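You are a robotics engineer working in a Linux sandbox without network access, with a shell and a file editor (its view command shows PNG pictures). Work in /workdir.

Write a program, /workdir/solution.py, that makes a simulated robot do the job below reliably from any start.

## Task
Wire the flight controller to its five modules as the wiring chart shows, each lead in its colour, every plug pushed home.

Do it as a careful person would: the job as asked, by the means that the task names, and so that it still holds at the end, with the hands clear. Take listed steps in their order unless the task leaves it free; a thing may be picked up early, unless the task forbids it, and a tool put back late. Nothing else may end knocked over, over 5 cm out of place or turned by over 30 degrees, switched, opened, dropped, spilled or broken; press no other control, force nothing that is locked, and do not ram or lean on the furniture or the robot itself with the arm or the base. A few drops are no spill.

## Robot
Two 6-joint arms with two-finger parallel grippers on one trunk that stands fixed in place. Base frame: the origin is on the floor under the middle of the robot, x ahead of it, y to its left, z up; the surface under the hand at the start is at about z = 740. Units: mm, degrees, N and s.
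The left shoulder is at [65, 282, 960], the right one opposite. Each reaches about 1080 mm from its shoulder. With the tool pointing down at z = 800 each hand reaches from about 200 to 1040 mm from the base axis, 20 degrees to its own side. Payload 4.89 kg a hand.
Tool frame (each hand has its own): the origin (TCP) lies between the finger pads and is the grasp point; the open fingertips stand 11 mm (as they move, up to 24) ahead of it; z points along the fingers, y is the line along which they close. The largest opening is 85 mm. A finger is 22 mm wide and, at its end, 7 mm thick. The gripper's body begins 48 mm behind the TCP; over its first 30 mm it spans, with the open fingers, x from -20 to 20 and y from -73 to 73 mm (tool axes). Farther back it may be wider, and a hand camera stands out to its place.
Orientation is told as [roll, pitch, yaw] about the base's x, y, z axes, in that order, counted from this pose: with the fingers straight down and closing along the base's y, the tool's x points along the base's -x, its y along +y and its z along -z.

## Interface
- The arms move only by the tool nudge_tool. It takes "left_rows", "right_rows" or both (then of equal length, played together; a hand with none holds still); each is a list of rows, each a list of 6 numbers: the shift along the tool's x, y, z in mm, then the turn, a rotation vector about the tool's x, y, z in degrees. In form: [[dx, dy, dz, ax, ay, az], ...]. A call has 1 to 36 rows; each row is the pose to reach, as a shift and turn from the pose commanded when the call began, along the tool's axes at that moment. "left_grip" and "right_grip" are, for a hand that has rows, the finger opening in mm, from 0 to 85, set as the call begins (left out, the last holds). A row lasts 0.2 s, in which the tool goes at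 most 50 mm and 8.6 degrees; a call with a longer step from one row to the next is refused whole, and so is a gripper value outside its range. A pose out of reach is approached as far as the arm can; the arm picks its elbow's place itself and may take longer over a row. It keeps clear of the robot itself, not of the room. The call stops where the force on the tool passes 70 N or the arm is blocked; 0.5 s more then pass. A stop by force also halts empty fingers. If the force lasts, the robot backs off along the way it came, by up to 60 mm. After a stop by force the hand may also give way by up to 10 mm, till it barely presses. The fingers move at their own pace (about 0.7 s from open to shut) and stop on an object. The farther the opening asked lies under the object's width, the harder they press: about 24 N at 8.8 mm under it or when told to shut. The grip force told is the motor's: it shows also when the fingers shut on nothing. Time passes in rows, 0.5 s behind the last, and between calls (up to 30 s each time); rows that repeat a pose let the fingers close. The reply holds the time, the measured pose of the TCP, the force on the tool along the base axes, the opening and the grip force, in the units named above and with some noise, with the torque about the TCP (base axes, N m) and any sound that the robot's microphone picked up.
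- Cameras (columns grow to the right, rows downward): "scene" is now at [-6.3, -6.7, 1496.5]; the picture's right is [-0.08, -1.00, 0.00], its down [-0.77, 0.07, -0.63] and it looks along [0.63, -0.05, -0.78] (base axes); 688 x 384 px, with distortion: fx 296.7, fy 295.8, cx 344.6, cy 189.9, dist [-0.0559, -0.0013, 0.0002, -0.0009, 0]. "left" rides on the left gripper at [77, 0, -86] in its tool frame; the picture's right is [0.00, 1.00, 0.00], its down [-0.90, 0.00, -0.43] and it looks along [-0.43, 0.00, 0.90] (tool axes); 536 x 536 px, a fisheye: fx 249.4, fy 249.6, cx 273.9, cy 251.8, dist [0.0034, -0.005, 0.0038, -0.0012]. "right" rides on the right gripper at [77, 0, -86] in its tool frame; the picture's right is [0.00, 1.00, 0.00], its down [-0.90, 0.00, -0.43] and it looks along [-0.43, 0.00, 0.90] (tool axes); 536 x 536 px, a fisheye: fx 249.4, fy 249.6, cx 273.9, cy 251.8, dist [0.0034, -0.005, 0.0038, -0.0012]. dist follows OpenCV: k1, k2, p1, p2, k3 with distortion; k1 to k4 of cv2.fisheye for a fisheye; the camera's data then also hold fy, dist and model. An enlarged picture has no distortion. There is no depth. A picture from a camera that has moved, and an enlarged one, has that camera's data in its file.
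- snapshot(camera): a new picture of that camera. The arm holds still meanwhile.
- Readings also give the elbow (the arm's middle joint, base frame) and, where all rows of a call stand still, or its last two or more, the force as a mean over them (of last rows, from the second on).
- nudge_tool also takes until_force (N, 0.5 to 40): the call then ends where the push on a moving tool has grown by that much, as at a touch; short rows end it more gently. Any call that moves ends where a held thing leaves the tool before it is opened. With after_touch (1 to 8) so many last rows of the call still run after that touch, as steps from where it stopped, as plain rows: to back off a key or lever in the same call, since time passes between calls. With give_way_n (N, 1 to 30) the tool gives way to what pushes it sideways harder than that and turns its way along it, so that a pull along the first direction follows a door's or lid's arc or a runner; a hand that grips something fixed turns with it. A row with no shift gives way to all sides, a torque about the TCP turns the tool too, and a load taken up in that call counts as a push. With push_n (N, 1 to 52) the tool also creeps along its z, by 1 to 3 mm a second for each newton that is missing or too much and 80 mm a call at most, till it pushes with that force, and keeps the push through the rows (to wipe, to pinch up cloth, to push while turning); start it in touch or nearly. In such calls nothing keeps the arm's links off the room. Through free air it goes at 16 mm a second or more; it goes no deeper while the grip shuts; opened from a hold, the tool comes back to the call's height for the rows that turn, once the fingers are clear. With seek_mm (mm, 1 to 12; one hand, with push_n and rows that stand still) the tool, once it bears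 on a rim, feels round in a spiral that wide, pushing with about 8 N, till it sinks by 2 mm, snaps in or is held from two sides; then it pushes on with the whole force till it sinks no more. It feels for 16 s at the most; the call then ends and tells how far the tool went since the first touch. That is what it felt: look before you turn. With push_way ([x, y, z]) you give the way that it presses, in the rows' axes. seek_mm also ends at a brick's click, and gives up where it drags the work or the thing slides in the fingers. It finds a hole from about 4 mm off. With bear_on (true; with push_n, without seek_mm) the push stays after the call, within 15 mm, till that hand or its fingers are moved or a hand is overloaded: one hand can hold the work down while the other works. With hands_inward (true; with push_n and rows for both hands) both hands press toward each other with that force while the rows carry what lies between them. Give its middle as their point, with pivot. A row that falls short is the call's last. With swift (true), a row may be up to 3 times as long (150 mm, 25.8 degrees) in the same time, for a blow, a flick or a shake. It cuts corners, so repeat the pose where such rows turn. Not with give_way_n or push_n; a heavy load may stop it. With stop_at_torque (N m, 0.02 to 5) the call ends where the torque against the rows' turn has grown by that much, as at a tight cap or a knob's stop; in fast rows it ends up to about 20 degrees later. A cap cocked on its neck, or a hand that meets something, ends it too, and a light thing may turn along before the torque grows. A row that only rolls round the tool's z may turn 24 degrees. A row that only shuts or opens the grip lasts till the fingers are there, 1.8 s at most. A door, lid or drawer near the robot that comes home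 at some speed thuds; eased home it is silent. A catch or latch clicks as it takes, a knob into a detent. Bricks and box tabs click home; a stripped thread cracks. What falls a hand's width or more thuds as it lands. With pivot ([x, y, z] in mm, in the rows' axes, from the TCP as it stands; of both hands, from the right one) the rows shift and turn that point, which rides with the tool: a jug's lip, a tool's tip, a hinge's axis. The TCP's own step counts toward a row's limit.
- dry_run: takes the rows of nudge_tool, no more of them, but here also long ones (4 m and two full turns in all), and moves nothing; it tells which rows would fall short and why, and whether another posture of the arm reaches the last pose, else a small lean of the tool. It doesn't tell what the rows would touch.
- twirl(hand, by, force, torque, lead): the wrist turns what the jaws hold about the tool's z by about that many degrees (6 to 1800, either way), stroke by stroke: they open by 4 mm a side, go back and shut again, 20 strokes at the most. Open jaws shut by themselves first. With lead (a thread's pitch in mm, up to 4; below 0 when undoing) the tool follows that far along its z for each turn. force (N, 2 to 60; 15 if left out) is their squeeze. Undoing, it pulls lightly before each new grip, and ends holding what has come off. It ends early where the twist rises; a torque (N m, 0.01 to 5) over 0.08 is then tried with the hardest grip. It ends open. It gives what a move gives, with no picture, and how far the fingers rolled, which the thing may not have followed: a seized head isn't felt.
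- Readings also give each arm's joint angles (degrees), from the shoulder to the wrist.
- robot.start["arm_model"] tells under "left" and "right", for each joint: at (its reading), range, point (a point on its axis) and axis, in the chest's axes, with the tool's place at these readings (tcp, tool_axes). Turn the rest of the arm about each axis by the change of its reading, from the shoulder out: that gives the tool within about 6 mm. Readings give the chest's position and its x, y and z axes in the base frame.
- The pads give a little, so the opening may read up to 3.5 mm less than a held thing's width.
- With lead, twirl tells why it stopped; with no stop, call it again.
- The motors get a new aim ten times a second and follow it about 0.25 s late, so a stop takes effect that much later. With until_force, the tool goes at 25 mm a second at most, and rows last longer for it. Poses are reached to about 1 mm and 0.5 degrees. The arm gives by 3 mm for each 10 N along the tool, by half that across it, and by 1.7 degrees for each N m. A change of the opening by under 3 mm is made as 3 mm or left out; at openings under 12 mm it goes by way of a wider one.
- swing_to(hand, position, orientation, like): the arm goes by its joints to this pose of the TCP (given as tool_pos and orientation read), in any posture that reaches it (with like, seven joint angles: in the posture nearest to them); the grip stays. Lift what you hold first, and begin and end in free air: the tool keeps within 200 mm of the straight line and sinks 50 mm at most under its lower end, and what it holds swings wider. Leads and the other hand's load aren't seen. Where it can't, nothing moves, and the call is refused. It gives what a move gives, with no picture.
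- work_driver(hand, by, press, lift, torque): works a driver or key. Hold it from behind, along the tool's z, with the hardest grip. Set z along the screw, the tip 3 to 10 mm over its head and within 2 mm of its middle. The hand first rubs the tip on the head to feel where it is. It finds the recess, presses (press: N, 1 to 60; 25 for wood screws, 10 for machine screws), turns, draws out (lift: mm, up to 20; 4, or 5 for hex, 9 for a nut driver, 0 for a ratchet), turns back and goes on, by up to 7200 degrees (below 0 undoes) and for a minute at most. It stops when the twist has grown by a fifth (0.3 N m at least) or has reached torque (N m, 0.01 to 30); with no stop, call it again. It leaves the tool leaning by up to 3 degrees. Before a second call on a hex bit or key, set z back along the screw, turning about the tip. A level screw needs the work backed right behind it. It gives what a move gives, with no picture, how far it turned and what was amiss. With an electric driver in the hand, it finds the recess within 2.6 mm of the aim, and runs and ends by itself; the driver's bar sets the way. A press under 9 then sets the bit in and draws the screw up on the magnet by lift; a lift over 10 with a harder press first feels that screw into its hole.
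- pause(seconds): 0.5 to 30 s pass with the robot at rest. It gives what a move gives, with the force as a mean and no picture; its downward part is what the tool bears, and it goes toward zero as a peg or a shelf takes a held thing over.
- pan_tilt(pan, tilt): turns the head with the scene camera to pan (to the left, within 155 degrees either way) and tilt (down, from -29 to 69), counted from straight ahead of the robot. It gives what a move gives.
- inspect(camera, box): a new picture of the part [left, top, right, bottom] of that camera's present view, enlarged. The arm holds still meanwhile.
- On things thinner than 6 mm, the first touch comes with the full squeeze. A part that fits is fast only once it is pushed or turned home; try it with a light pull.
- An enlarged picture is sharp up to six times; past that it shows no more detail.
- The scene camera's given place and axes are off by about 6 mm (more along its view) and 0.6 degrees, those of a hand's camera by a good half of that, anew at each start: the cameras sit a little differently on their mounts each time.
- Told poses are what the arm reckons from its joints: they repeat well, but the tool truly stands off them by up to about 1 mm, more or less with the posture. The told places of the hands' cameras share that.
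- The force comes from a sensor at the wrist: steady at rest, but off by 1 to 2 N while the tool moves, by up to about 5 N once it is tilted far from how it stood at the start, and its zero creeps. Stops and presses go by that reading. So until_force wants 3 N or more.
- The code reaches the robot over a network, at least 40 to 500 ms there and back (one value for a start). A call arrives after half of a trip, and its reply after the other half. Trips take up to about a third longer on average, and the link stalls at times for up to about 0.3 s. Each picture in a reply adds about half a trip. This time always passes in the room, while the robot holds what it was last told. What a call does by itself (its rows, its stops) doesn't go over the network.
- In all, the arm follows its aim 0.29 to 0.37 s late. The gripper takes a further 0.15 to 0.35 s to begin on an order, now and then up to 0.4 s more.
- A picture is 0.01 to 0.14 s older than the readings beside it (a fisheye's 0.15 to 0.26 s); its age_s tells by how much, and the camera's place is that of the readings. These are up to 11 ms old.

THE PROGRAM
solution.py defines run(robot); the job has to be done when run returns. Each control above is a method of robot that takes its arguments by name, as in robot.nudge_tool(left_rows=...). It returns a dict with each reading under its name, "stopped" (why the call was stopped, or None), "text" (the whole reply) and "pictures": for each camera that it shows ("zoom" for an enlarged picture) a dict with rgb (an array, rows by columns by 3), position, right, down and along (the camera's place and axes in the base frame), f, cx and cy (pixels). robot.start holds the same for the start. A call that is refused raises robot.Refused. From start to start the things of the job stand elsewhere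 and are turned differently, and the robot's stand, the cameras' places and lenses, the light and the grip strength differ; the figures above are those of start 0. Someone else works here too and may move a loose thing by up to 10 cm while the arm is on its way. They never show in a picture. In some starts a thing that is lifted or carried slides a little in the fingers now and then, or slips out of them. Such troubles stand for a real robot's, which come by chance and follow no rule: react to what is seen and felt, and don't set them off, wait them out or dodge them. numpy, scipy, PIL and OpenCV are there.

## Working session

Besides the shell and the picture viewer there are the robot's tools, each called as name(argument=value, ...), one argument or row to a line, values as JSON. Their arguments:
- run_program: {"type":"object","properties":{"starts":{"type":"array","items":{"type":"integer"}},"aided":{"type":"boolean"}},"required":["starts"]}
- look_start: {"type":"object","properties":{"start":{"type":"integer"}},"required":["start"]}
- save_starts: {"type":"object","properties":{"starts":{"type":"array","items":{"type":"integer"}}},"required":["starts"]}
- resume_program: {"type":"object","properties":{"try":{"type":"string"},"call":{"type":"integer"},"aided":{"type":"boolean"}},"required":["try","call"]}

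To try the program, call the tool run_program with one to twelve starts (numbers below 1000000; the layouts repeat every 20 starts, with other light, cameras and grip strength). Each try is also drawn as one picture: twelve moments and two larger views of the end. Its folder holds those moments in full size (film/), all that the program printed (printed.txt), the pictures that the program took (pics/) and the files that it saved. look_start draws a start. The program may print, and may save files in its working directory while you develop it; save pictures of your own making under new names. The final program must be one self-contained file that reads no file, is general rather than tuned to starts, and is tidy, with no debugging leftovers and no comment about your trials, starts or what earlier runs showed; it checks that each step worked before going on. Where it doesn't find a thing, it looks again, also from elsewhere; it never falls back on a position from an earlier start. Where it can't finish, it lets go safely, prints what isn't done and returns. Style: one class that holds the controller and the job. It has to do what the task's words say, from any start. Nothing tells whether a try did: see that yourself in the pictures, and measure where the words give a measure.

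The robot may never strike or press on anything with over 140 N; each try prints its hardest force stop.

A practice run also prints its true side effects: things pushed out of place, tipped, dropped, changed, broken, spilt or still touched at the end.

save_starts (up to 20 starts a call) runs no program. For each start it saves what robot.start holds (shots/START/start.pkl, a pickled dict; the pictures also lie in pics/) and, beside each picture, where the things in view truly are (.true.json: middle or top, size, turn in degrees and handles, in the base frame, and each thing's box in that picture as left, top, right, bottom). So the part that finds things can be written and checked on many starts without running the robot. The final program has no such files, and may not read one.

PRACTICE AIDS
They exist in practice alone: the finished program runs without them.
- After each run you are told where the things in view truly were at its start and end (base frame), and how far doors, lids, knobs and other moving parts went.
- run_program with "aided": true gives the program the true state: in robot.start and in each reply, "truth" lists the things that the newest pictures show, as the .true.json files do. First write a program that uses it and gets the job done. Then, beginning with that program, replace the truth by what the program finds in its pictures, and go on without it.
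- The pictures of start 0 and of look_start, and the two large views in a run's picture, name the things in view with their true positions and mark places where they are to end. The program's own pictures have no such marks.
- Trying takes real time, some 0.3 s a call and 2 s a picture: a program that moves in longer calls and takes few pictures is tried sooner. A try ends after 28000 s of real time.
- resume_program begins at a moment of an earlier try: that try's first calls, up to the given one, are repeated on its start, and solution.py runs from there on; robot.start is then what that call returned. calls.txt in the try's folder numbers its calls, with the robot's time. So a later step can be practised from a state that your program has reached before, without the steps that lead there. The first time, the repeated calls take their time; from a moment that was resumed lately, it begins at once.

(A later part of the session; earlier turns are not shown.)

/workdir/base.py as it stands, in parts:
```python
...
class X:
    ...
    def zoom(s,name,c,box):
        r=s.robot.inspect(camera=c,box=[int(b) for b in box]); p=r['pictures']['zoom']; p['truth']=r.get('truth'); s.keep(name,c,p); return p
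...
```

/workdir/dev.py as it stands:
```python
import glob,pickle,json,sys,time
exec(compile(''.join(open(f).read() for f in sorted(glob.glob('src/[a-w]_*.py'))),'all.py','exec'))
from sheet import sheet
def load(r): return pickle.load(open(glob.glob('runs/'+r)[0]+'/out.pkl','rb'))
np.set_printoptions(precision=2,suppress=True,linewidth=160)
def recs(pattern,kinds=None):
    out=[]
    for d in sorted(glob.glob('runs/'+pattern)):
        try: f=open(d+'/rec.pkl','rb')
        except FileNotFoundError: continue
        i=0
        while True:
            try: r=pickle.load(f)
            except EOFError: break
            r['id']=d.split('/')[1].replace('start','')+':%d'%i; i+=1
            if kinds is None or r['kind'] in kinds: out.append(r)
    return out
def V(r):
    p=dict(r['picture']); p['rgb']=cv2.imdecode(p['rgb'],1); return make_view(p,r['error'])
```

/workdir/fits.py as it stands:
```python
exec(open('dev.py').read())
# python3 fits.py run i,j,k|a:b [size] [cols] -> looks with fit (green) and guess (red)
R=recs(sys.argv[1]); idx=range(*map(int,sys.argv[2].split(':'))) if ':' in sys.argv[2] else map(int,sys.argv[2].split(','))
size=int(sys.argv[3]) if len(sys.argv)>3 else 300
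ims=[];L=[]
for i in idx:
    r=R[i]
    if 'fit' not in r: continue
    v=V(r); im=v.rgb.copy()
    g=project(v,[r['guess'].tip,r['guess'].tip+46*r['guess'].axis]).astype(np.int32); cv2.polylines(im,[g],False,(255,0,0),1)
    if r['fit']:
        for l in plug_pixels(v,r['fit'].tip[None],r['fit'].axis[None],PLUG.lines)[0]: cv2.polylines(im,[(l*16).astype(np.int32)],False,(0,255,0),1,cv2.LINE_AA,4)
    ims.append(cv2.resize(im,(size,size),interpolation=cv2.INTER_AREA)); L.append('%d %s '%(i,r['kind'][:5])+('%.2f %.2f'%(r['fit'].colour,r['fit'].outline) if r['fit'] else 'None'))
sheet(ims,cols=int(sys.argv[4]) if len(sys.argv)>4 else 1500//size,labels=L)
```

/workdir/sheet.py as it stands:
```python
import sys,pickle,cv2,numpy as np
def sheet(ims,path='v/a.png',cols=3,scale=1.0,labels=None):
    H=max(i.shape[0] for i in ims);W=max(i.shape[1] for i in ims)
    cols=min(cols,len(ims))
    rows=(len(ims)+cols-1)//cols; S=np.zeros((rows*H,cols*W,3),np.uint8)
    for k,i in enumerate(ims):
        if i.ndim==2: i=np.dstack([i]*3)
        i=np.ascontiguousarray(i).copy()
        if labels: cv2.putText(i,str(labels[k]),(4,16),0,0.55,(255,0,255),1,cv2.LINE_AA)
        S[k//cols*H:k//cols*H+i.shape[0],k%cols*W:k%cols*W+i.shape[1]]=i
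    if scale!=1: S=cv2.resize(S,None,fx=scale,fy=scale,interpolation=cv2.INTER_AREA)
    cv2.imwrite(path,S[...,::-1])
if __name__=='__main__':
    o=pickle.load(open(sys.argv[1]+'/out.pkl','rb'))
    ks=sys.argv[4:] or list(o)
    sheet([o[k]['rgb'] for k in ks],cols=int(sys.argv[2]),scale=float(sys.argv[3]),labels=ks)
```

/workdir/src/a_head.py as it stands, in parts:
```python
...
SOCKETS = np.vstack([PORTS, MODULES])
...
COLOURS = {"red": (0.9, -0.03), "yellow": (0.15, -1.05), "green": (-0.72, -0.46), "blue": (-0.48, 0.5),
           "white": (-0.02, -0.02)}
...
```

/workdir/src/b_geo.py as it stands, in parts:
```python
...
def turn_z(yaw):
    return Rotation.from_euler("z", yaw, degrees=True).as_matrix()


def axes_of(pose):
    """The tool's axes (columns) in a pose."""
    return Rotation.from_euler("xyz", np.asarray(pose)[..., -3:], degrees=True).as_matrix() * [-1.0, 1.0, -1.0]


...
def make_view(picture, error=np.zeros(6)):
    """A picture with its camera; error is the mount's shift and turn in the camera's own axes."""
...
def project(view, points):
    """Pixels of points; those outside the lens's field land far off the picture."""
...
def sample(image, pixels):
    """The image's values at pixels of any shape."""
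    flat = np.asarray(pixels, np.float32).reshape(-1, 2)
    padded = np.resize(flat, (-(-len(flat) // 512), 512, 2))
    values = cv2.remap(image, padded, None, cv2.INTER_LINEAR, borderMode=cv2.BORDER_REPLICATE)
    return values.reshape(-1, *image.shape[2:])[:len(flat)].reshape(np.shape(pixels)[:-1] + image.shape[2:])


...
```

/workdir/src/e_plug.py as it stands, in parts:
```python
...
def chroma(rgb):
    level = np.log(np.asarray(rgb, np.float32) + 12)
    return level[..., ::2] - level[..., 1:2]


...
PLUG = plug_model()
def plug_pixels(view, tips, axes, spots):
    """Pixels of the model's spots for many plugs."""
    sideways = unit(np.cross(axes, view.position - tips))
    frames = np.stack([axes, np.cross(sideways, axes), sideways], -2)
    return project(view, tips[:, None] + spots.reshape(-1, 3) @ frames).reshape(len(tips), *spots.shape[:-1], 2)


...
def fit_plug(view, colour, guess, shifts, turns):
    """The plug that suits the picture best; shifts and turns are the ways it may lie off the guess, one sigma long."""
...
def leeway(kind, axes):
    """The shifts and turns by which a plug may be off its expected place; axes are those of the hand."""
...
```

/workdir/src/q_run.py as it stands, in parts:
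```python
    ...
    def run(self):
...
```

```bash
cd /workdir && cat > t23.py <<'E'
exec(open('dev.py').read())
from PIL import Image
rows=[]
for d in sorted(glob.glob('runs/01[678]_*')):
    R=recs(d[5:]); 
    err={r['camera']:r['error'] for r in R}; o,yaw=R[0]['origin'],R[0]['yaw']
    S=o+SOCKETS@turn_z(yaw).T
    files=sorted(glob.glob(d+'/pics/*zoom.json'))[:8]
    ref={'scene':[],'left':[],'right':[]}
    for k,f in enumerate(files):
        cam='scene' if k<2 else 'left' if k<5 else 'right'
        p=json.load(open(f)); p['rgb']=np.array(Image.open(f[:-4]+'png'))[...,:3]; p['position']=np.array(p['position'])
        v=make_view(p,err[cam])
        a=np.linspace(0,2*np.pi,24,endpoint=False); sp=np.c_[np.cos(a),np.sin(a),0*a]
        rim=np.median(sample(v.rgb.astype(np.float32),project(v,S[:,None]+5.6*sp)).reshape(-1,3),0)
        if k: ref[cam].append(np.r_[chroma(rim),rim.mean()])
    for cam in ref:
        W={}
        for r in R:
            if r.get('fit') and r['colour']=='white' and r['camera']==cam and r['fit'].outline>0.17:
                v=V(r); c=np.median(sample(v.rgb.astype(np.float32),plug_pixels(v,r['fit'].tip[None],r['fit'].axis[None],PLUG.body)).reshape(-1,3),0)
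                W.setdefault(r['kind'],[]).append(chroma(c))
        m=np.median(ref[cam],0)
        for k in W: rows.append((k,cam,*m,*np.median(W[k],0)))
        if d.endswith(('103','60','81')): print(d,cam,np.array(ref[cam]).ravel(),{k:np.median(W[k],0) for k in W})
for k in sorted({r[0] for r in rows}):
    A=np.array([r[2:] for r in rows if r[0]==k]); D=A[:,3:]-A[:,:2]
    print(k,len(A),'raw',A[:,3:].mean(0),A[:,3:].std(0),'rel',D.mean(0),D.std(0),D.min(0),D.max(0))
A=np.array([r[2:] for r in rows]); print(A[:,:3].min(0),A[:,:3].max(0),A[:,:3].mean(0))
E
python3 t23.py
```

```text
runs/016_start60 scene [ -0.06   0.02 152.17] {'seated': array([-0.05, -0.01], dtype=float32)}
runs/016_start60 left [ -0.04   0.02 114.89  -0.03   0.01 118.92  -0.04   0.02 116.83] {'lying': array([-0.03, -0.03], dtype=float32), 'held': array([-0.02, -0.03], dtype=float32), 'seated': array([-0.03, -0.02], dtype=float32)}
runs/016_start60 right [ -0.03   0.01 140.34  -0.04   0.02 108.19  -0.03   0.02 137.8 ] {'swinging': array([-0.07,  0.04], dtype=float32), 'hanging': array([-0.08,  0.04], dtype=float32), 'held': array([-0.07,  0.01], dtype=float32), 'seated': array([-0.03,  0.  ], dtype=float32)}
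runs/017_start81 scene [  0.02  -0.03 128.88] {'seated': array([ 0.03, -0.06], dtype=float32)}
runs/017_start81 left [ -0.05   0.02 100.75  -0.05   0.02 110.95  -0.05   0.02 110.66] {'lying': array([-0.04, -0.02], dtype=float32), 'held': array([-0.03, -0.  ], dtype=float32), 'seated': array([-0.04, -0.01], dtype=float32)}
runs/017_start81 right [ -0.05  -0.   159.3   -0.05  -0.01 127.37  -0.05   0.   148.13] {'swinging': array([-0.1 ,  0.03], dtype=float32), 'hanging': array([-0.09,  0.02], dtype=float32), 'held': array([-0.09,  0.02], dtype=float32), 'seated': array([-0.06, -0.02], dtype=float32)}
runs/018_start103 scene [ -0.03   0.   165.9 ] {}
runs/018_start103 left [  0.1   -0.06 169.61   0.1   -0.06 160.65   0.09  -0.06 154.77] {'lying': array([ 0.1 , -0.09], dtype=float32), 'swinging': array([ 0.15, -0.1 ], dtype=float32), 'held': array([ 0.11, -0.09], dtype=float32)}
runs/018_start103 right [ -0.03   0.01 194.03  -0.03   0.02 149.01  -0.03   0.02 165.64] {'swinging': array([-0.01, -0.01], dtype=float32), 'hanging': array([-0.01, -0.02], dtype=float32), 'held': array([-0.08,  0.01], dtype=float32), 'seated': array([-0.03, -0.01], dtype=float32)}
hanging 30 raw [-0.05  0.02] [0.03 0.03] rel [-0.03  0.02] [0.02 0.02] [-0.05 -0.04] [0.02 0.05]
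held 60 raw [-0.03 -0.01] [0.04 0.04] rel [-0.01 -0.01] [0.02 0.02] [-0.05 -0.06] [0.02 0.03]
lying 31 raw [-0.01 -0.03] [0.04 0.03] rel [ 0.01 -0.04] [0.01 0.01] [-0.   -0.05] [ 0.03 -0.03]
seated 88 raw [-0.02 -0.02] [0.04 0.03] rel [ 0.   -0.02] [0.02 0.01] [-0.05 -0.07] [0.1  0.01]
swinging 32 raw [-0.05  0.01] [0.05 0.04] rel [-0.03  0.02] [0.02 0.02] [-0.05 -0.04] [0.05 0.04]
[ -0.12  -0.08 110.66] [  0.1    0.07 202.43] [ -0.02   0.   151.75]
```

```bash
cd /workdir && cat > t24.py <<'E'
exec(open('dev.py').read())
R=[r for r in recs('01[678]_*') if 'fit' in r]
for k in ('lying','swinging','hanging','held','seated'):
    for w in (0,1):
        S=[r for r in R if r['kind']==k and (r['colour']=='white')==w]
        F=[r for r in S if r['fit']]
        c=np.array([r['fit'].colour for r in F]); o=np.array([r['fit'].outline for r in F])
        print(k,'white' if w else 'other',len(S),'none',[r['id'] for r in S if not r['fit']],'col',np.percentile(c,[0,1,5,25,50]),'out',np.percentile(o,[0,1,5,25,50]))
        print('    low:',[(r['id'],round(float(r['fit'].colour),2),round(float(r['fit'].outline),2)) for r in F if r['fit'].colour<0.45 or r['fit'].outline<0.16][:14])
E
python3 t24.py
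```

```text
lying other 147 none ['017_94:58', '017_94:70'] col [0.76 0.81 0.94 1.   1.  ] out [0.17 0.18 0.19 0.22 0.23]
    low: []
lying white 38 none ['018_103:75'] col [0.3  0.31 0.35 0.99 1.  ] out [0.16 0.17 0.19 0.22 0.24]
    low: [('018_103:44', 0.31, 0.25), ('018_103:79', 0.36, 0.16), ('018_103:121', 0.37, 0.24), ('018_103:135', 0.37, 0.26), ('018_103:167', 0.3, 0.27)]
swinging other 268 none [] col [0.5  0.89 1.   1.   1.  ] out [0.2  0.24 0.26 0.3  0.34]
    low: []
swinging white 105 none ['018_103:70', '018_103:71', '018_103:82', '018_103:90', '018_103:99', '018_103:124', '018_103:125', '018_103:144', '018_103:147', '018_103:148', '018_103:158', '018_103:159', '018_103:170', '018_103:171', '018_103:174', '018_103:175', '018_111:50'] col [0.32 0.33 0.35 0.5  0.94] out [0.14 0.14 0.15 0.26 0.33]
    low: [('017_82:34', 0.41, 0.38), ('018_103:65', 0.32, 0.27), ('018_103:66', 0.41, 0.22), ('018_103:68', 0.33, 0.25), ('018_103:83', 0.36, 0.15), ('018_103:85', 0.37, 0.14), ('018_103:91', 0.61, 0.15), ('018_103:96', 0.5, 0.14), ('018_103:97', 0.33, 0.14), ('018_103:100', 0.43, 0.18), ('018_103:102', 0.42, 0.27), ('018_103:126', 0.44, 0.15), ('018_103:128', 0.34, 0.2), ('018_103:130', 0.36, 0.24)]
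hanging other 268 none ['018_100:7', '018_108:49'] col [0.87 0.91 1.   1.   1.  ] out [0.21 0.22 0.24 0.26 0.29]
    low: []
hanging white 86 none ['018_103:67', '018_103:69', '018_103:84', '018_103:87', '018_103:93', '018_103:98', '018_103:127', '018_103:129', '018_103:141', '018_103:146', '018_103:150', '018_111:49', '018_111:52', '018_111:54'] col [0.3  0.31 0.36 0.88 0.96] out [0.14 0.14 0.21 0.26 0.28]
    low: [('017_82:35', 0.36, 0.3), ('018_103:86', 0.37, 0.14), ('018_103:92', 0.38, 0.17), ('018_103:101', 0.33, 0.23), ('018_103:103', 0.42, 0.29), ('018_103:131', 0.31, 0.26), ('018_103:140', 0.4, 0.2), ('018_103:161', 0.3, 0.26), ('018_103:173', 0.35, 0.14)]
held other 632 none ['016_71:44', '018_103:31', '018_110:100', '018_110:101'] col [0.48 0.53 0.67 1.   1.  ] out [0.15 0.17 0.2  0.23 0.26]
    low: [('016_63:39', 0.73, 0.16), ('016_71:32', 1.0, 0.16), ('018_111:23', 1.0, 0.15)]
held white 169 none ['018_103:45', '018_103:46', '018_103:53', '018_103:61', '018_103:64', '018_103:80', '018_103:81', '018_103:89', '018_103:95', '018_103:122', '018_103:123', '018_103:136', '018_103:137', '018_103:143', '018_103:156', '018_103:169'] col [0.3  0.32 0.4  0.5  0.5 ] out [0.14 0.16 0.19 0.22 0.24]
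    low: [('016_69:34', 0.45, 0.21), ('016_69:35', 0.43, 0.22), ('016_69:43', 0.42, 0.31), ('017_82:37', 0.36, 0.29), ('017_84:44', 0.38, 0.29), ('017_86:40', 0.4, 0.28), ('017_90:40', 0.37, 0.31), ('017_93:54', 0.34, 0.23), ('017_94:40', 0.35, 0.29), ('017_97:32', 0.43, 0.27), ('017_97:33', 0.45, 0.25), ('017_98:40', 0.44, 0.28), ('018_100:42', 0.41, 0.31), ('018_102:44', 0.41, 0.29)]
seated other 546 none ['016_60:80', '016_71:87', '016_71:88', '016_76:71', '016_76:80', '016_76:81', '017_81:82', '017_81:83', '017_82:80', '017_82:81', '017_84:84', '017_84:85', '017_86:87', '017_86:88', '017_90:106', '017_90:107', '017_92:102', '017_94:119', '017_94:120', '017_95:72', '017_95:80', '017_95:81', '017_97:81', '017_97:82', '017_98:80', '017_98:81', '017_99:71', '018_100:84', '018_101:82', '018_101:91', '018_101:92', '018_108:124', '018_109:99', '018_109:108', '018_112:71', '018_112:80', '018_113:80'] col [0.3  0.33 0.46 1.   1.  ] out [0.14 0.15 0.17 0.23 0.25]
    low: [('016_60:71', 0.32, 0.19), ('016_63:84', 0.52, 0.15), ('016_67:83', 1.0, 0.15), ('016_69:73', 0.32, 0.2), ('017_81:73', 0.39, 0.21), ('017_82:71', 0.34, 0.17), ('017_84:75', 0.45, 0.18), ('017_86:78', 0.33, 0.14), ('017_90:97', 0.33, 0.18), ('017_92:93', 0.39, 0.16), ('017_93:71', 0.32, 0.2), ('017_93:80', 0.49, 0.15), ('017_93:81', 0.3, 0.19), ('017_94:110', 0.4, 0.19)]
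seated white 132 none [] col [0.4  0.42 0.5  0.56 0.62] out [0.16 0.17 0.21 0.26 0.28]
    low: [('016_63:81', 0.4, 0.26), ('016_63:90', 0.4, 0.22)]
```

```bash
cd /workdir && cat >> dev.py <<'E'
_G={}
def gains(run):
    from PIL import Image
    if run in _G: return _G[run]
    d=glob.glob('runs/'+run.replace('_','_start'))[0]; R=recs(d[5:])
    err={r['camera']:r['error'] for r in R}; S=R[0]['origin']+SOCKETS@turn_z(R[0]['yaw']).T; G={}
    for k,f in enumerate(sorted(glob.glob(d+'/pics/*zoom.json'))[:8]):
        cam='scene' if k<2 else 'left' if k<5 else 'right'
        p=json.load(open(f)); p['rgb']=np.array(Image.open(f[:-4]+'png'))[...,:3]; p['position']=np.array(p['position'])
        v=make_view(p,err[cam]); a=np.linspace(0,2*np.pi,24,endpoint=False); sp=np.c_[np.cos(a),np.sin(a),0*a]
        rim=np.median(sample(v.rgb.astype(np.float32),project(v,S[:,None]+5.6*sp)).reshape(-1,3),0)
        G[cam]=rim.max()/rim
    _G[run]=G; return G
def VB(r):
    v=V(r)
    if int(r['id'][:3])<=18: v.rgb=np.clip(v.rgb*gains(r['id'].split(':')[0])[r['camera']],0,255).astype(np.uint8)
    return v
E
cat > t25.py <<'E'
exec(open('dev.py').read())
COLOURS['white']=(-0.01,-0.005)
R=[r for p in ('018_start103','018_start111','017_start82','017_start93','018_start110') for r in recs(p) if 'fit' in r and r['colour']=='white']
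for r in R:
    v=VB(r); s,t=map(np.array,leeway(r['kind'],axes_of(r['pose']) if r['pose'] is not None else np.eye(3)))
    k=1.0 if r['fit'] else 1.8
    p=fit_plug(v,'white',r['guess'],k*s,k*t)
    print(r['id'],r['kind'][:5],r['camera'][0],'was','%.2f %.2f'%(r['fit'].colour,r['fit'].outline) if r['fit'] else 'None','now %.2f %.2f'%(p.colour,p.outline),'off %.0f'%np.linalg.norm(p.tip-r['guess'].tip),'d %.1f'%np.linalg.norm(p.tip-r['fit'].tip) if r['fit'] else '')
E
time python3 t25.py | awk '{printf "%s%s", $0, (NR%2? "   |   ":"\n")}' | sed 's/01[78]_//g'
```

```text
103:44 lying l was 0.31 0.25 now 1.00 0.25 off 4 d 0.0   |   103:45 held l was None now 0.50 0.21 off 1 
103:46 held l was None now 0.50 0.23 off 1    |   103:47 swing r was 1.00 0.35 now 0.99 0.35 off 5 d 0.1
103:48 swing r was 1.00 0.35 now 1.00 0.35 off 2 d 0.1   |   103:49 hangi r was 1.00 0.28 now 1.00 0.28 off 0 d 0.0
103:50 hangi r was 0.88 0.26 now 0.88 0.27 off 2 d 0.0   |   103:51 held r was 0.76 0.24 now 0.70 0.25 off 3 d 0.0
103:53 held l was None now 0.50 0.24 off 1    |   103:54 swing r was 1.00 0.34 now 1.00 0.35 off 8 d 0.0
103:55 swing r was 1.00 0.35 now 1.00 0.35 off 14 d 0.1   |   103:56 hangi r was 0.99 0.28 now 1.00 0.28 off 1 d 0.2
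103:57 hangi r was 0.88 0.27 now 0.88 0.27 off 1 d 0.1   |   103:58 held r was 0.74 0.24 now 0.67 0.24 off 1 d 0.1
103:59 held r was 0.50 0.26 now 0.50 0.26 off 1 d 0.1   |   103:60 seate r was 0.50 0.25 now 0.50 0.25 off 1 d 0.1
103:61 held l was None now 0.36 0.28 off 2    |   103:63 held r was 0.49 0.17 now 0.49 0.17 off 0 d 0.1
103:64 held r was None now 0.39 0.11 off 19    |   103:65 swing l was 0.32 0.27 now 0.19 0.19 off 87 d 80.3
103:66 swing l was 0.41 0.22 now 0.36 0.21 off 72 d 20.5   |   103:67 hangi l was None now 0.31 0.26 off 22 
103:68 swing l was 0.33 0.25 now 0.40 0.21 off 96 d 97.6   |   103:69 hangi l was None now 0.31 0.27 off 1 
103:70 swing l was None now 0.41 0.25 off 98    |   103:71 swing l was None now 0.38 0.23 off 91 
103:75 lying l was None now 1.00 0.33 off 9    |   103:79 lying l was 0.36 0.16 now 0.79 0.16 off 13 d 0.0
103:80 held l was None now 0.49 0.12 off 11    |   103:81 held l was None now 0.50 0.14 off 2 
103:82 swing r was None now 0.35 0.15 off 93    |   103:83 swing r was 0.36 0.15 now 0.48 0.14 off 63 d 41.5
103:84 hangi r was None now 0.35 0.13 off 7    |   103:85 swing r was 0.37 0.14 now 0.31 0.16 off 32 d 17.2
103:86 hangi r was 0.37 0.14 now 0.38 0.14 off 0 d 0.2   |   103:87 hangi r was None now 0.38 0.12 off 12 
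103:89 held l was None now 0.47 0.16 off 2    |   103:90 swing r was None now 0.47 0.18 off 54 
103:91 swing r was 0.61 0.15 now 0.47 0.14 off 63 d 20.3   |   103:92 hangi r was 0.38 0.17 now 0.43 0.16 off 3 d 0.3
103:93 hangi r was None now 0.31 0.16 off 13    |   103:95 held l was None now 0.51 0.15 off 2 
103:96 swing r was 0.50 0.14 now 0.46 0.14 off 58 d 46.5   |   103:97 swing r was 0.33 0.14 now 0.37 0.12 off 40 d 10.8
103:98 hangi r was None now 0.34 0.11 off 1    |   103:99 swing r was None now 0.25 0.19 off 86 
103:100 swing r was 0.43 0.18 now 0.33 0.17 off 18 d 131.7   |   103:101 hangi r was 0.33 0.23 now 0.34 0.22 off 5 d 0.2
103:102 swing r was 0.42 0.27 now 0.46 0.27 off 35 d 17.9   |   103:103 hangi r was 0.42 0.29 now 0.42 0.28 off 1 d 0.2
103:121 lying l was 0.37 0.24 now 1.00 0.24 off 7 d 0.1   |   103:122 held l was None now 0.50 0.22 off 1 
103:123 held l was None now 0.51 0.23 off 1    |   103:124 swing r was None now 0.33 0.14 off 99 
103:125 swing r was None now 0.11 0.16 off 43    |   103:126 swing r was 0.44 0.15 now 0.14 0.18 off 39 d 97.9
103:127 hangi r was None now 0.52 0.13 off 4    |   103:128 swing r was 0.34 0.20 now 0.27 0.19 off 28 d 91.2
103:129 hangi r was None now 0.29 0.25 off 17    |   103:130 swing r was 0.36 0.24 now 0.37 0.22 off 77 d 103.6
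103:131 hangi r was 0.31 0.26 now 0.31 0.26 off 11 d 0.2   |   103:135 lying l was 0.37 0.26 now 0.99 0.26 off 2 d 0.0
103:136 held l was None now 0.50 0.21 off 1    |   103:137 held l was None now 0.50 0.22 off 1 
103:138 swing r was 0.41 0.23 now 0.47 0.12 off 27 d 112.9   |   103:139 swing r was 0.40 0.21 now 0.07 0.21 off 28 d 70.9
103:140 hangi r was 0.40 0.20 now 0.39 0.20 off 1 d 0.3   |   103:141 hangi r was None now 0.30 0.09 off 21 
103:143 held l was None now 0.50 0.22 off 1    |   103:144 swing r was None now 0.20 0.20 off 117 
103:145 swing r was 0.51 0.17 now 0.61 0.10 off 35 d 61.9   |   103:146 hangi r was None now 0.43 0.13 off 13 
103:147 swing r was None now 0.25 0.16 off 36    |   103:148 swing r was None now 0.37 0.14 off 20 
103:149 swing r was 0.36 0.14 now 0.32 0.15 off 29 d 21.7   |   103:150 hangi r was None now 0.36 0.12 off 2 
103:154 lying l was 0.48 0.24 now 0.98 0.24 off 2 d 0.2   |   103:155 held l was 0.31 0.22 now 0.51 0.22 off 0 d 0.1
103:156 held l was None now 0.50 0.22 off 1    |   103:157 swing r was 0.39 0.21 now 0.53 0.11 off 34 d 115.0
103:158 swing r was None now 0.35 0.16 off 42    |   103:159 swing r was None now 0.31 0.16 off 64 
103:160 swing r was 0.51 0.21 now 0.06 0.18 off 41 d 100.5   |   103:161 hangi r was 0.30 0.26 now 0.30 0.26 off 15 d 0.0
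103:162 swing r was 0.48 0.27 now 0.44 0.27 off 22 d 0.2   |   103:163 hangi r was 0.47 0.28 now 0.45 0.28 off 1 d 0.0
103:167 lying l was 0.30 0.27 now 0.99 0.27 off 2 d 0.0   |   103:168 held l was 0.30 0.24 now 0.51 0.24 off 1 d 0.0
103:169 held l was None now 0.51 0.24 off 5    |   103:170 swing r was None now 0.36 0.18 off 76 
103:171 swing r was None now 0.46 0.17 off 58    |   103:172 swing r was 0.33 0.19 now 0.14 0.16 off 50 d 46.3
103:173 hangi r was 0.35 0.14 now 0.29 0.11 off 1 d 12.1   |   103:174 swing r was None now 0.07 0.18 off 70 
103:175 swing r was None now 0.07 0.17 off 83    |   111:44 lying l was 1.00 0.25 now 1.00 0.25 off 3 d 0.1
111:45 held l was 0.52 0.22 now 0.52 0.22 off 0 d 0.0   |   111:46 held l was 0.50 0.23 now 0.50 0.23 off 1 d 0.0
111:47 swing r was 0.83 0.26 now 0.88 0.26 off 15 d 0.2   |   111:48 swing r was 0.85 0.19 now 0.94 0.21 off 37 d 9.2
111:49 hangi r was None now 0.35 0.03 off 14    |   111:50 swing r was None now 0.12 0.16 off 48 
111:51 swing r was 0.42 0.14 now 0.09 0.15 off 46 d 36.7   |   111:52 hangi r was None now 0.26 0.13 off 5 
111:53 swing r was 0.46 0.15 now 0.30 0.14 off 27 d 68.6   |   111:54 hangi r was None now 0.28 0.23 off 17 
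111:58 lying r was 1.00 0.19 now 1.00 0.19 off 3 d 0.0   |   111:59 held r was 0.54 0.14 now 0.52 0.14 off 6 d 0.0
111:60 held r was 0.51 0.18 now 0.50 0.18 off 7 d 0.2   |   111:61 swing l was 0.94 0.32 now 0.94 0.32 off 6 d 0.0
111:62 swing l was 1.00 0.33 now 1.00 0.33 off 1 d 0.0   |   111:63 hangi l was 1.00 0.29 now 1.00 0.29 off 1 d 0.1
111:64 hangi l was 0.94 0.26 now 0.94 0.26 off 1 d 0.1   |   111:65 held l was 0.61 0.26 now 0.50 0.26 off 2 d 0.1
111:66 held l was 0.57 0.27 now 0.50 0.27 off 1 d 0.0   |   111:67 seate l was 0.64 0.25 now 0.56 0.25 off 1 d 0.1
111:68 held r was 0.63 0.19 now 0.50 0.19 off 1 d 0.2   |   111:69 seate r was 0.51 0.19 now 0.50 0.19 off 0 d 0.0
111:90 seate s was 0.87 0.30 now 0.83 0.30 off 0 d 0.1   |   111:91 seate s was 0.62 0.29 now 0.62 0.29 off 0 d 0.0
82:30 lying l was 1.00 0.20 now 1.00 0.20 off 2 d 0.0   |   82:31 held l was 0.50 0.18 now 0.50 0.18 off 1 d 0.0
82:32 held l was 0.52 0.17 now 0.50 0.17 off 1 d 0.0   |   82:33 swing r was 0.45 0.38 now 0.99 0.38 off 6 d 0.2
82:34 swing r was 0.41 0.38 now 0.98 0.39 off 3 d 0.0   |   82:35 hangi r was 0.36 0.30 now 0.96 0.30 off 1 d 0.0
82:36 hangi r was 0.50 0.30 now 1.00 0.31 off 1 d 0.0   |   82:37 held r was 0.36 0.29 now 0.79 0.29 off 2 d 0.0
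82:38 held r was 0.51 0.26 now 0.50 0.26 off 0 d 0.0   |   82:39 seate r was 0.59 0.29 now 0.54 0.29 off 1 d 0.0
82:40 held l was 0.48 0.25 now 0.45 0.25 off 1 d 0.0   |   82:41 seate l was 0.67 0.26 now 0.69 0.26 off 1 d 0.0
82:74 seate s was 0.70 0.24 now 0.69 0.24 off 1 d 0.1   |   82:75 seate s was 0.90 0.36 now 0.92 0.36 off 0 d 0.0
93:44 lying l was 0.87 0.26 now 1.00 0.26 off 3 d 0.1   |   93:45 held l was 0.62 0.21 now 0.54 0.21 off 1 d 0.0
93:46 held l was 0.62 0.25 now 0.50 0.25 off 0 d 0.1   |   93:47 swing r was 0.99 0.37 now 1.00 0.37 off 5 d 0.0
93:48 swing r was 0.99 0.36 now 1.00 0.37 off 1 d 0.2   |   93:49 hangi r was 0.99 0.29 now 1.00 0.29 off 0 d 0.1
93:50 hangi r was 1.00 0.31 now 1.00 0.31 off 1 d 0.1   |   93:51 held r was 0.78 0.25 now 0.83 0.25 off 2 d 0.0
93:52 held r was 0.50 0.26 now 0.50 0.26 off 1 d 0.0   |   93:53 seate r was 0.56 0.27 now 0.56 0.27 off 0 d 0.0
93:54 held l was 0.34 0.23 now 0.51 0.23 off 3 d 0.0   |   93:55 seate l was 0.62 0.26 now 0.63 0.27 off 1 d 0.0
93:76 seate s was 0.76 0.23 now 0.77 0.23 off 1 d 0.0   |   93:77 seate s was 0.87 0.34 now 0.82 0.34 off 1 d 0.0
110:30 lying l was 1.00 0.24 now 1.00 0.24 off 3 d 0.1   |   110:31 held l was 0.50 0.22 now 0.50 0.22 off 1 d 0.0
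110:32 held l was 0.50 0.23 now 0.50 0.23 off 1 d 0.0   |   110:33 swing r was 0.87 0.44 now 1.00 0.44 off 4 d 0.1
110:34 swing r was 0.90 0.42 now 1.00 0.43 off 1 d 0.1   |   110:35 hangi r was 0.89 0.34 now 1.00 0.34 off 1 d 0.3
110:36 hangi r was 0.80 0.31 now 0.94 0.31 off 3 d 0.0   |   110:37 held r was 0.51 0.29 now 0.62 0.29 off 3 d 0.0
110:38 held r was 0.49 0.26 now 0.50 0.26 off 1 d 0.2   |   110:39 seate r was 0.52 0.28 now 0.53 0.28 off 1 d 0.1
110:40 held l was 0.44 0.30 now 0.43 0.30 off 2 d 0.0   |   110:41 seate l was 0.66 0.30 now 0.67 0.30 off 1 d 0.1
110:117 seate s was 0.54 0.27 now 0.54 0.27 off 0 d 0.0   |   110:118 seate s was 0.71 0.35 now 0.78 0.35 off 0 d 0.0
110:125 seate r was 0.49 0.33 now 0.63 0.33 off 1 d 0.1   |   110:126 seate r was 0.55 0.26 now 0.52 0.26 off 0 d 0.2
real	0m59.605s
user	0m59.108s
sys	0m1.088s
```

```bash
cd /workdir && python3 fits.py 018_start111 46:55 300 && grep -n -B22 -A3 "does not hang" runs/018_start111/log.txt | cut -c1-170
```

```text
215- 475.8 take_free_end<step r 13 [ 352.  -129.4  936.5] [  0.1 -34.7  19.9] F [-2.1  0.8 -0.7] gap 21.6 
216- 477.9 take_free_end<step r 3 [ 352.  -129.4  936.5] [  0.1 -34.7  19.9] F [-2.1  0.9 -0.7] gap 70.3 
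217-   look swinging right white ('col 0.83 out 0.26', 'off', array([14.7,  1.6,  2.5]), 'turn 4.3')
218- 480.8 still_lead<take_free_end l 9 [ 453.8 -148.6 1125.2] [  0.1  53.  110. ] F [ 1.8  0.4 -2.7] gap 12.7 
219- 485.3 still_lead<take_free_end l 19 [ 454.1 -148.8 1138.7] [  0.1  53.  110. ] F [ 1.5  0.7 -3.5] gap 12.7 
220- 487.6 still_lead<take_free_end l 8 [ 454.3 -149.  1163.3] [  0.1  53.  110. ] F [ 1.8  1.  -4. ] gap 12.7 
221-   look swinging right white ('col 0.85 out 0.19', 'off', array([ 9.3, 40.2, -4.8]), 'turn 3.1')
222-   look hanging right white None
223- 491.4 still_lead<take_free_end l 7 [ 454.2 -149.  1128.8] [  0.1  53.  110. ] F [ 1.8 -0.2 -3.1] gap 12.7 
224- 495.9 still_lead<take_free_end l 19 [ 454.7 -149.  1142.6] [  0.1  53.  110. ] F [ 1.9  0.7 -4. ] gap 12.7 
225- 498.2 still_lead<take_free_end l 8 [ 454.5 -149.2 1167.3] [  0.1  53.  110. ] F [ 2.   0.9 -3.5] gap 12.7 
226-   look swinging right white None
227- 501.3 still_lead<take_free_end l 8 [ 454.5 -149.1 1127.9] [  0.1  53.  110. ] F [ 2.   0.4 -3. ] gap 12.7 
228- 505.8 still_lead<take_free_end l 19 [ 454.7 -149.4 1142.1] [  0.1  53.  110. ] F [ 1.5  0.3 -3.1] gap 12.7 
229- 508.1 still_lead<take_free_end l 8 [ 454.8 -149.4 1166.4] [  0.1  53.  110. ] F [ 1.7  0.6 -4.1] gap 12.7 
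230-   look swinging right white ('col 0.42 out 0.14', 'off', array([ 61.3, -52.7,   8. ]), 'turn 22.0')
231-   look hanging right white None
232- 512.5 still_lead<take_free_end l 9 [ 454.8 -149.3 1119.3] [  0.1  53.  110. ] F [ 1.7  0.5 -2.9] gap 12.7 
233- 517.0 still_lead<take_free_end l 19 [ 454.9 -149.9 1133.3] [  0.1  53.  110. ] F [ 2.1  0.7 -3.3] gap 12.7 
234- 519.3 still_lead<take_free_end l 8 [ 455.  -149.7 1158.2] [  0.1  53.  110. ] F [ 1.7  0.3 -3.5] gap 12.7 
235-   look swinging right white ('col 0.46 out 0.15', 'off', array([ 48.7, -13.9,  73.7]), 'turn 6.2')
236-   look hanging right white None
237:!!! RuntimeError('its other plug does not hang free')
238-STEP 227 white ['left'] [0, 1, 3, 5, 6, 7]
239- 525.1 park<step r 16 [ 449.5 -449.3 1059.5] [0.2 0.  0. ] F [-1.1  1.5 -0.6] gap 70.3 
240- 532.2 lay_down<step l 32 [ 445.7  -71.5 1079.8] [ 0.2 15.4 11.8] F [ 1.2 -0.4  0.6] gap 12.7 
```

View /workdir/v/a.png

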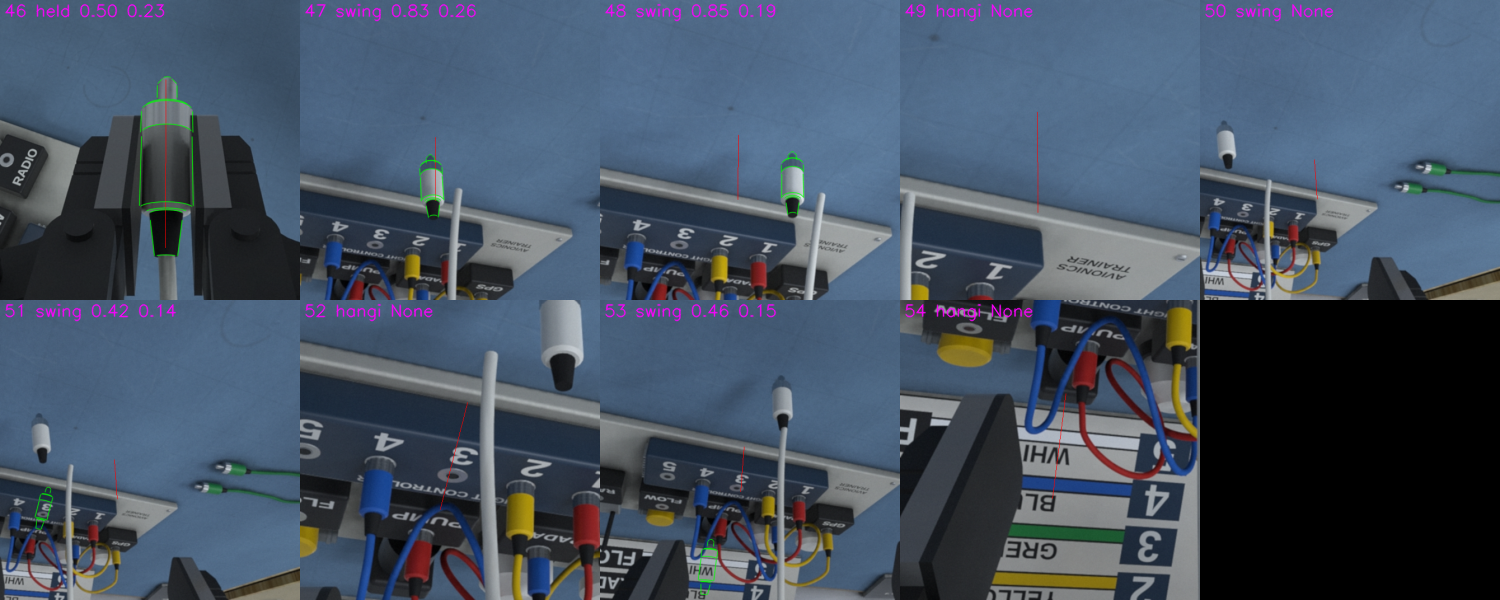

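```bash
cd /workdir && cat > t26.py <<'E'
exec(open('dev.py').read())
R=recs('01[678]_*'); out=[]
for i,r in enumerate(R):
    if r['kind']=='swinging' and R[i-1]['kind']=='held' and r['fit']:
        seq=[]; j=i
        while R[j]['kind'] in('swinging','hanging'): seq.append(R[j]); j+=1
        table=r['origin'][2]-35
        ok=R[j]['kind']=='held'
        last=[s for s in seq if s['fit']][-1]
        out.append((r['id'],r['colour'],len(seq),ok,r['fit'].tip-r['guess'].tip,last['fit'].tip[2]-table,np.linalg.norm((last['fit'].tip-r['fit'].tip)[:2]),np.degrees(np.arccos(last['fit'].axis[2]))))
A=np.array([[o[2],*o[4],*o[5:]] for o in out])
print(len(A)); print(np.percentile(A,[0,5,25,50,75,95,100],axis=0))
for o in out:
    if o[2]!=4 or not o[3]: print(o[:4],o[4],np.array(o[5:]))
E
python3 t26.py; grep -B12 "475.8 take_free" runs/018_start111/log.txt | cut -c1-150
```

```text
166
[[  4.   -13.67 -83.43  -4.59  21.65   0.12   1.4 ]
 [  4.    -3.84  -4.64  -2.92  29.43   0.77   2.09]
 [  4.     4.39  -1.39  -0.87  31.54   1.45   2.33]
 [  4.     5.72  -0.15   0.34  32.56   2.18   2.46]
 [  4.     6.86   1.81   1.88  33.29   3.25   2.61]
 [  6.    18.27   6.2   11.18  34.6   22.03   7.77]
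 [ 10.   107.39  25.54  80.74 121.95 188.75  22.14]]
('017_81:33', 'white', 6, True) [-8.3   4.93  0.94] [33.97 17.2   2.28]
('018_100:5', 'red', 6, True) [ 4.38 -5.35 -0.63] [28.56  7.64  2.2 ]
('018_100:49', 'yellow', 6, True) [ 8.33  2.02 -1.8 ] [35.93  2.52  2.53]
('018_103:5', 'red', 10, True) [ 6.59 25.54 -1.19] [32.72 15.36  4.85]
('018_103:65', 'white', 7, False) [107.39 -83.43  62.95] [121.95  28.02  14.19]
('018_103:96', 'white', 8, False) [67.98  6.27 57.63] [ 50.47 188.75  19.63]
('018_103:138', 'white', 4, False) [ 95.16 -33.49  80.74] [68.93 86.49 22.14]
('018_103:157', 'white', 7, False) [103.08 -33.73  78.81] [ 49.39 125.67  19.53]
('018_108:47', 'green', 8, True) [15.3  16.44 -1.62] [32.79 20.09  3.15]
('018_109:5', 'red', 6, True) [ 7.3  -3.57 -0.99] [33.64  3.19  2.54]
('018_110:90', 'yellow', 4, False) [12.27 -2.99 68.16] [25.98  6.92 19.65]
('018_111:47', 'white', 8, False) [14.68  1.61  2.53] [105.71 122.21   6.15]
   look lying left white ('col 1.00 out 0.25', 'off', array([-3.1, -1.2,  0.2]), 'turn 2.4')
 450.1 descend<pick_up l 5 [811.7  59.6 781.1] [  0.5  55.  103.1] F [ 2.1  0.6 -2.8] gap 19.7 
 452.0 descend<pick_up l 6 [811.6  58.6 764.5] [  0.5  55.  103.1] F [ 2.3  0.6 -2.2] gap 19.7 
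 453.7 close_on<pick_up l 3 [811.6  58.6 764.5] [  0.5  55.  103.1] F [ 2.3  0.7 -2.1] gap 12.7 
 455.6 pick_up<pick_up l 6 [811.3  59.5 823.6] [  0.5  55.  103.1] F [ 1.7  0.6 -3.1] gap 12.7 
   look held left white ('col 0.52 out 0.22', 'off', array([ 0.3, -0.4, -0.1]), 'turn 0.8')
STEP 193 white ['left'] [0, 1, 3, 5, 6, 7]
 459.9 carry_to_front<take_free_end l 15 [ 916.8  -26.8 1108.4] [ -0.1  54.8 109.9] F [ 1.9  1.  -4. ] gap 12.7 
 463.2 carry_to_front<take_free_end l 13 [ 917.3  -26.8 1185.2] [ -0.1  54.8 109.9] F [ 1.6  0.4 -3.7] gap 12.7 
 467.7 carry_to_front<take_free_end l 19 [ 656.4   64.5 1185.2] [ -0.1  54.8 109.9] F [ 1.7  0.5 -3.4] gap 12.7 
 472.0 carry_to_front<take_free_end l 18 [ 454.  -148.6 1185.8] [ -0.1  54.8 109.9] F [ 2.   0.7 -3.1] gap 12.7 
   look held left white ('col 0.50 out 0.23', 'off', array([-0.3,  0.1,  1. ]), 'turn 1.8')
 475.8 take_free_end<step l 13 [ 454.3 -148.6 1174.7] [  0.1  53.  110. ] F [ 1.9  0.6 -3.2] gap 12.7 
 475.8 take_free_end<step r 13 [ 352.  -129.4  936.5] [  0.1 -34.7  19.9] F [-2.1  0.8 -0.7] gap 21.6 
```

```bash
cd /workdir && grep -n -E "survey|!!!|STEP|look lying|draw_out" runs/018_start108/log.txt | sed -n '8,60p' | cut -c1-210; grep -l unplug runs/01[5-8]*/log.txt
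```

```text
72:STEP 72 red [] [0, 7]
74:   survey scene (45, 260) [('white', array([186., 185.]), 125, 'c', 0.01), ('white', array([224., 209.]), 130, 'c', 0.0), ('yellow', array([104., 214.]), 75, 'c', 0.07), ('yellow', array([ 59., 226.]), 70, '
75:   survey scene (45, -260) [('blue', array([ 115., -231.]), -110, '', 0.0), ('blue', array([  73., -217.]), -110, '', 0.0), ('white', array([ 364., -308.]), -110, 'c', 0.01), ('white', array([ 342., -302.]),
77:   look lying right blue ('col 1.00 out 0.20', 'off', array([-1.9,  0.3, -0.6]), 'turn 2.5')
83:STEP 82 blue ['right'] [0, 7]
102:STEP 99 blue ['right', 'left'] [0, 7]
118:STEP 112 blue ['right'] [0, 6, 7]
135:STEP 128 blue [] [0, 3, 6, 7]
137:   survey scene (45, 260) [('white', array([187., 185.]), 127, 'c', 0.01), ('white', array([224., 209.]), 129, 'c', 0.0), ('yellow', array([104., 214.]), 75, 'c', 0.08), ('yellow', array([ 59., 226.]), 70, 
138:   survey scene (45, -260) [('white', array([ 363., -307.]), -105, 'c', 0.01), ('white', array([ 327., -299.]), -97, 'c', 0.01)]
141:   look lying left white ('col 1.00 out 0.32', 'off', array([-2.3, -0.8,  0.4]), 'turn 1.0')
147:STEP 139 white ['left'] [0, 3, 6, 7]
166:STEP 156 white ['left', 'right'] [0, 3, 6, 7]
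183:STEP 170 white ['left'] [0, 3, 6, 7, 8]
200:STEP 186 white [] [0, 3, 4, 6, 7, 8]
202:   survey scene (45, 260) [('green', array([-108.,  227.]), 109, '', 0.0), ('green', array([-66., 239.]), 109, '', 0.0)]
203:   survey scene (45, -260) []
205:   look lying left green ('col 1.00 out 0.29', 'off', array([-2.6, -1.4, -0.4]), 'turn 2.0')
211:STEP 196 green ['left'] [0, 3, 4, 6, 7, 8]
240:STEP 224 green ['left', 'right'] [0, 3, 4, 6, 7, 8]
256:STEP 237 green ['left'] [0, 3, 4, 6, 7, 8, 9]
272:STEP 252 green [] [0, 2, 3, 4, 6, 7, 8, 9]
274:   survey scene (45, 260) []
275:   survey scene (45, -260) []
276: 588.6 show<survey l 12 [ 750.6  350.8 1083.1] [ 0.1 -9.8  0.1] F [-0.3 -0.7  0. ] gap 60.2 
277: 592.5 park<survey l 15 [ 450.1  450.4 1060. ] [ 0.  -0.2  0. ] F [ 0.2 -0.7  0.5] gap 60.2 
278:   survey left (150, 250) [('yellow', array([197., 253.]), -27, '', 0.27), ('yellow', array([209., 279.]), -53, '', 0.46)]
279: 595.1 show<survey l 5 [ 480.5  331.  1083.1] [  0.  -10.    0.1] F [-0.2 -0.2  0.1] gap 60.2 
280: 597.3 park<survey l 7 [ 449.9  450.2 1060. ] [0.  0.1 0. ] F [ 0.6 -0.8  0.6] gap 60.2 
281:   survey left (-120, 230) []
282: 601.1 show<survey r 15 [ 749.8 -149.1 1082.2] [ 0.2 -9.7 -0.3] F [ 0.1 -0.9  0.3] gap 60.2 
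283: 605.7 park<survey r 19 [ 450.6 -449.9 1060.3] [0.2 0.  0.1] F [ 0.9 -0.5  0.9] gap 60.2 
284:   survey right (150, -250) []
285: 608.9 show<survey r 12 [ 480.2 -129.  1083.7] [ 0.1 -9.8  0. ] F [0.6 0.  0.1] gap 60.2 
286: 612.7 park<survey r 15 [ 450.1 -450.1 1059.6] [-0.2 -0.1  0. ] F [-0.1  0.  -0.5] gap 60.2 
287:   survey right (-120, -230) []
289:   look lying left yellow ('col 0.87 out 0.22', 'off', array([-1.1, -0.1, -0.6]), 'turn 0.9')
292:!!! RuntimeError('the fingers came down on something')
293:STEP 272 yellow [] [0, 2, 3, 4, 6, 7, 8, 9]
296:   survey scene (45, 260) []
297:   survey scene (45, -260) []
298: 632.7 show<survey l 12 [ 750.1  350.5 1081.4] [-0.3 -9.7 -0.1] F [-0.3 -0.5  0.1] gap 60.2 
299: 636.6 park<survey l 15 [ 449.6  449.5 1061.6] [ 0.   0.3 -0.2] F [ 0.3 -0.9  0.4] gap 60.2 
300:   survey left (150, 250) [('yellow', array([197., 253.]), -27, '', 0.28), ('yellow', array([209., 279.]), -53, '', 0.46)]
301: 639.2 show<survey l 5 [ 480.1  330.8 1083.1] [-0.2 -9.6 -0.1] F [-0.3 -0.8 -0.3] gap 60.2 
302: 641.4 park<survey l 7 [ 450.   450.3 1060.3] [-0.2  0.4 -0.2] F [ 0.  -1.   0.7] gap 60.2 
303:   survey left (-120, 230) []
304: 645.1 show<survey r 15 [ 749.  -149.4 1082.4] [ 0.  -9.9  0.1] F [-0.2 -0.9  0.8] gap 60.2 
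305: 649.8 park<survey r 19 [ 449.9 -450.  1059.7] [-0.3 -0.2 -0.1] F [ 0.1  0.1 -0.2] gap 60.2 
306:   survey right (150, -250) []
307: 653.0 show<survey r 12 [ 479.1 -129.7 1081.7] [ -0.4 -10.1  -0.2] F [-0.4 -1.   0.5] gap 60.2 
308: 656.8 park<survey r 15 [ 449.9 -450.7 1060.8] [ 0.  -0.2  0.2] F [-0.4 -0.4  0.2] gap 60.2 
309:   survey right (-120, -230) []
runs/018_start103/log.txt
```

```bash
cd /workdir && cat > t27.py <<'E'
exec(open('dev.py').read())
R=recs(sys.argv[1]); ims=[];L=[]
for i,r in enumerate(R):
    if r['kind']=='lying' and (sys.argv[2]=='all' or r['colour']==sys.argv[2] or R[min(i+1,len(R)-1)]['kind']=='trouble'):
        v=V(r); im=v.rgb.copy()
        if r['fit']:
            for l in plug_pixels(v,r['fit'].tip[None],r['fit'].axis[None],PLUG.lines)[0]: cv2.polylines(im,[(l*16).astype(np.int32)],False,(0,255,0),1,cv2.LINE_AA,4)
        ims.append(cv2.resize(im,(250,250),interpolation=cv2.INTER_AREA)); L.append(r['id'][4:]+' '+R[min(i+1,len(R)-1)]['kind'])
sheet(ims,cols=6,labels=L)
E
python3 t27.py '01[78]_start[19][019240]*' none
```

```text
(no output)
```

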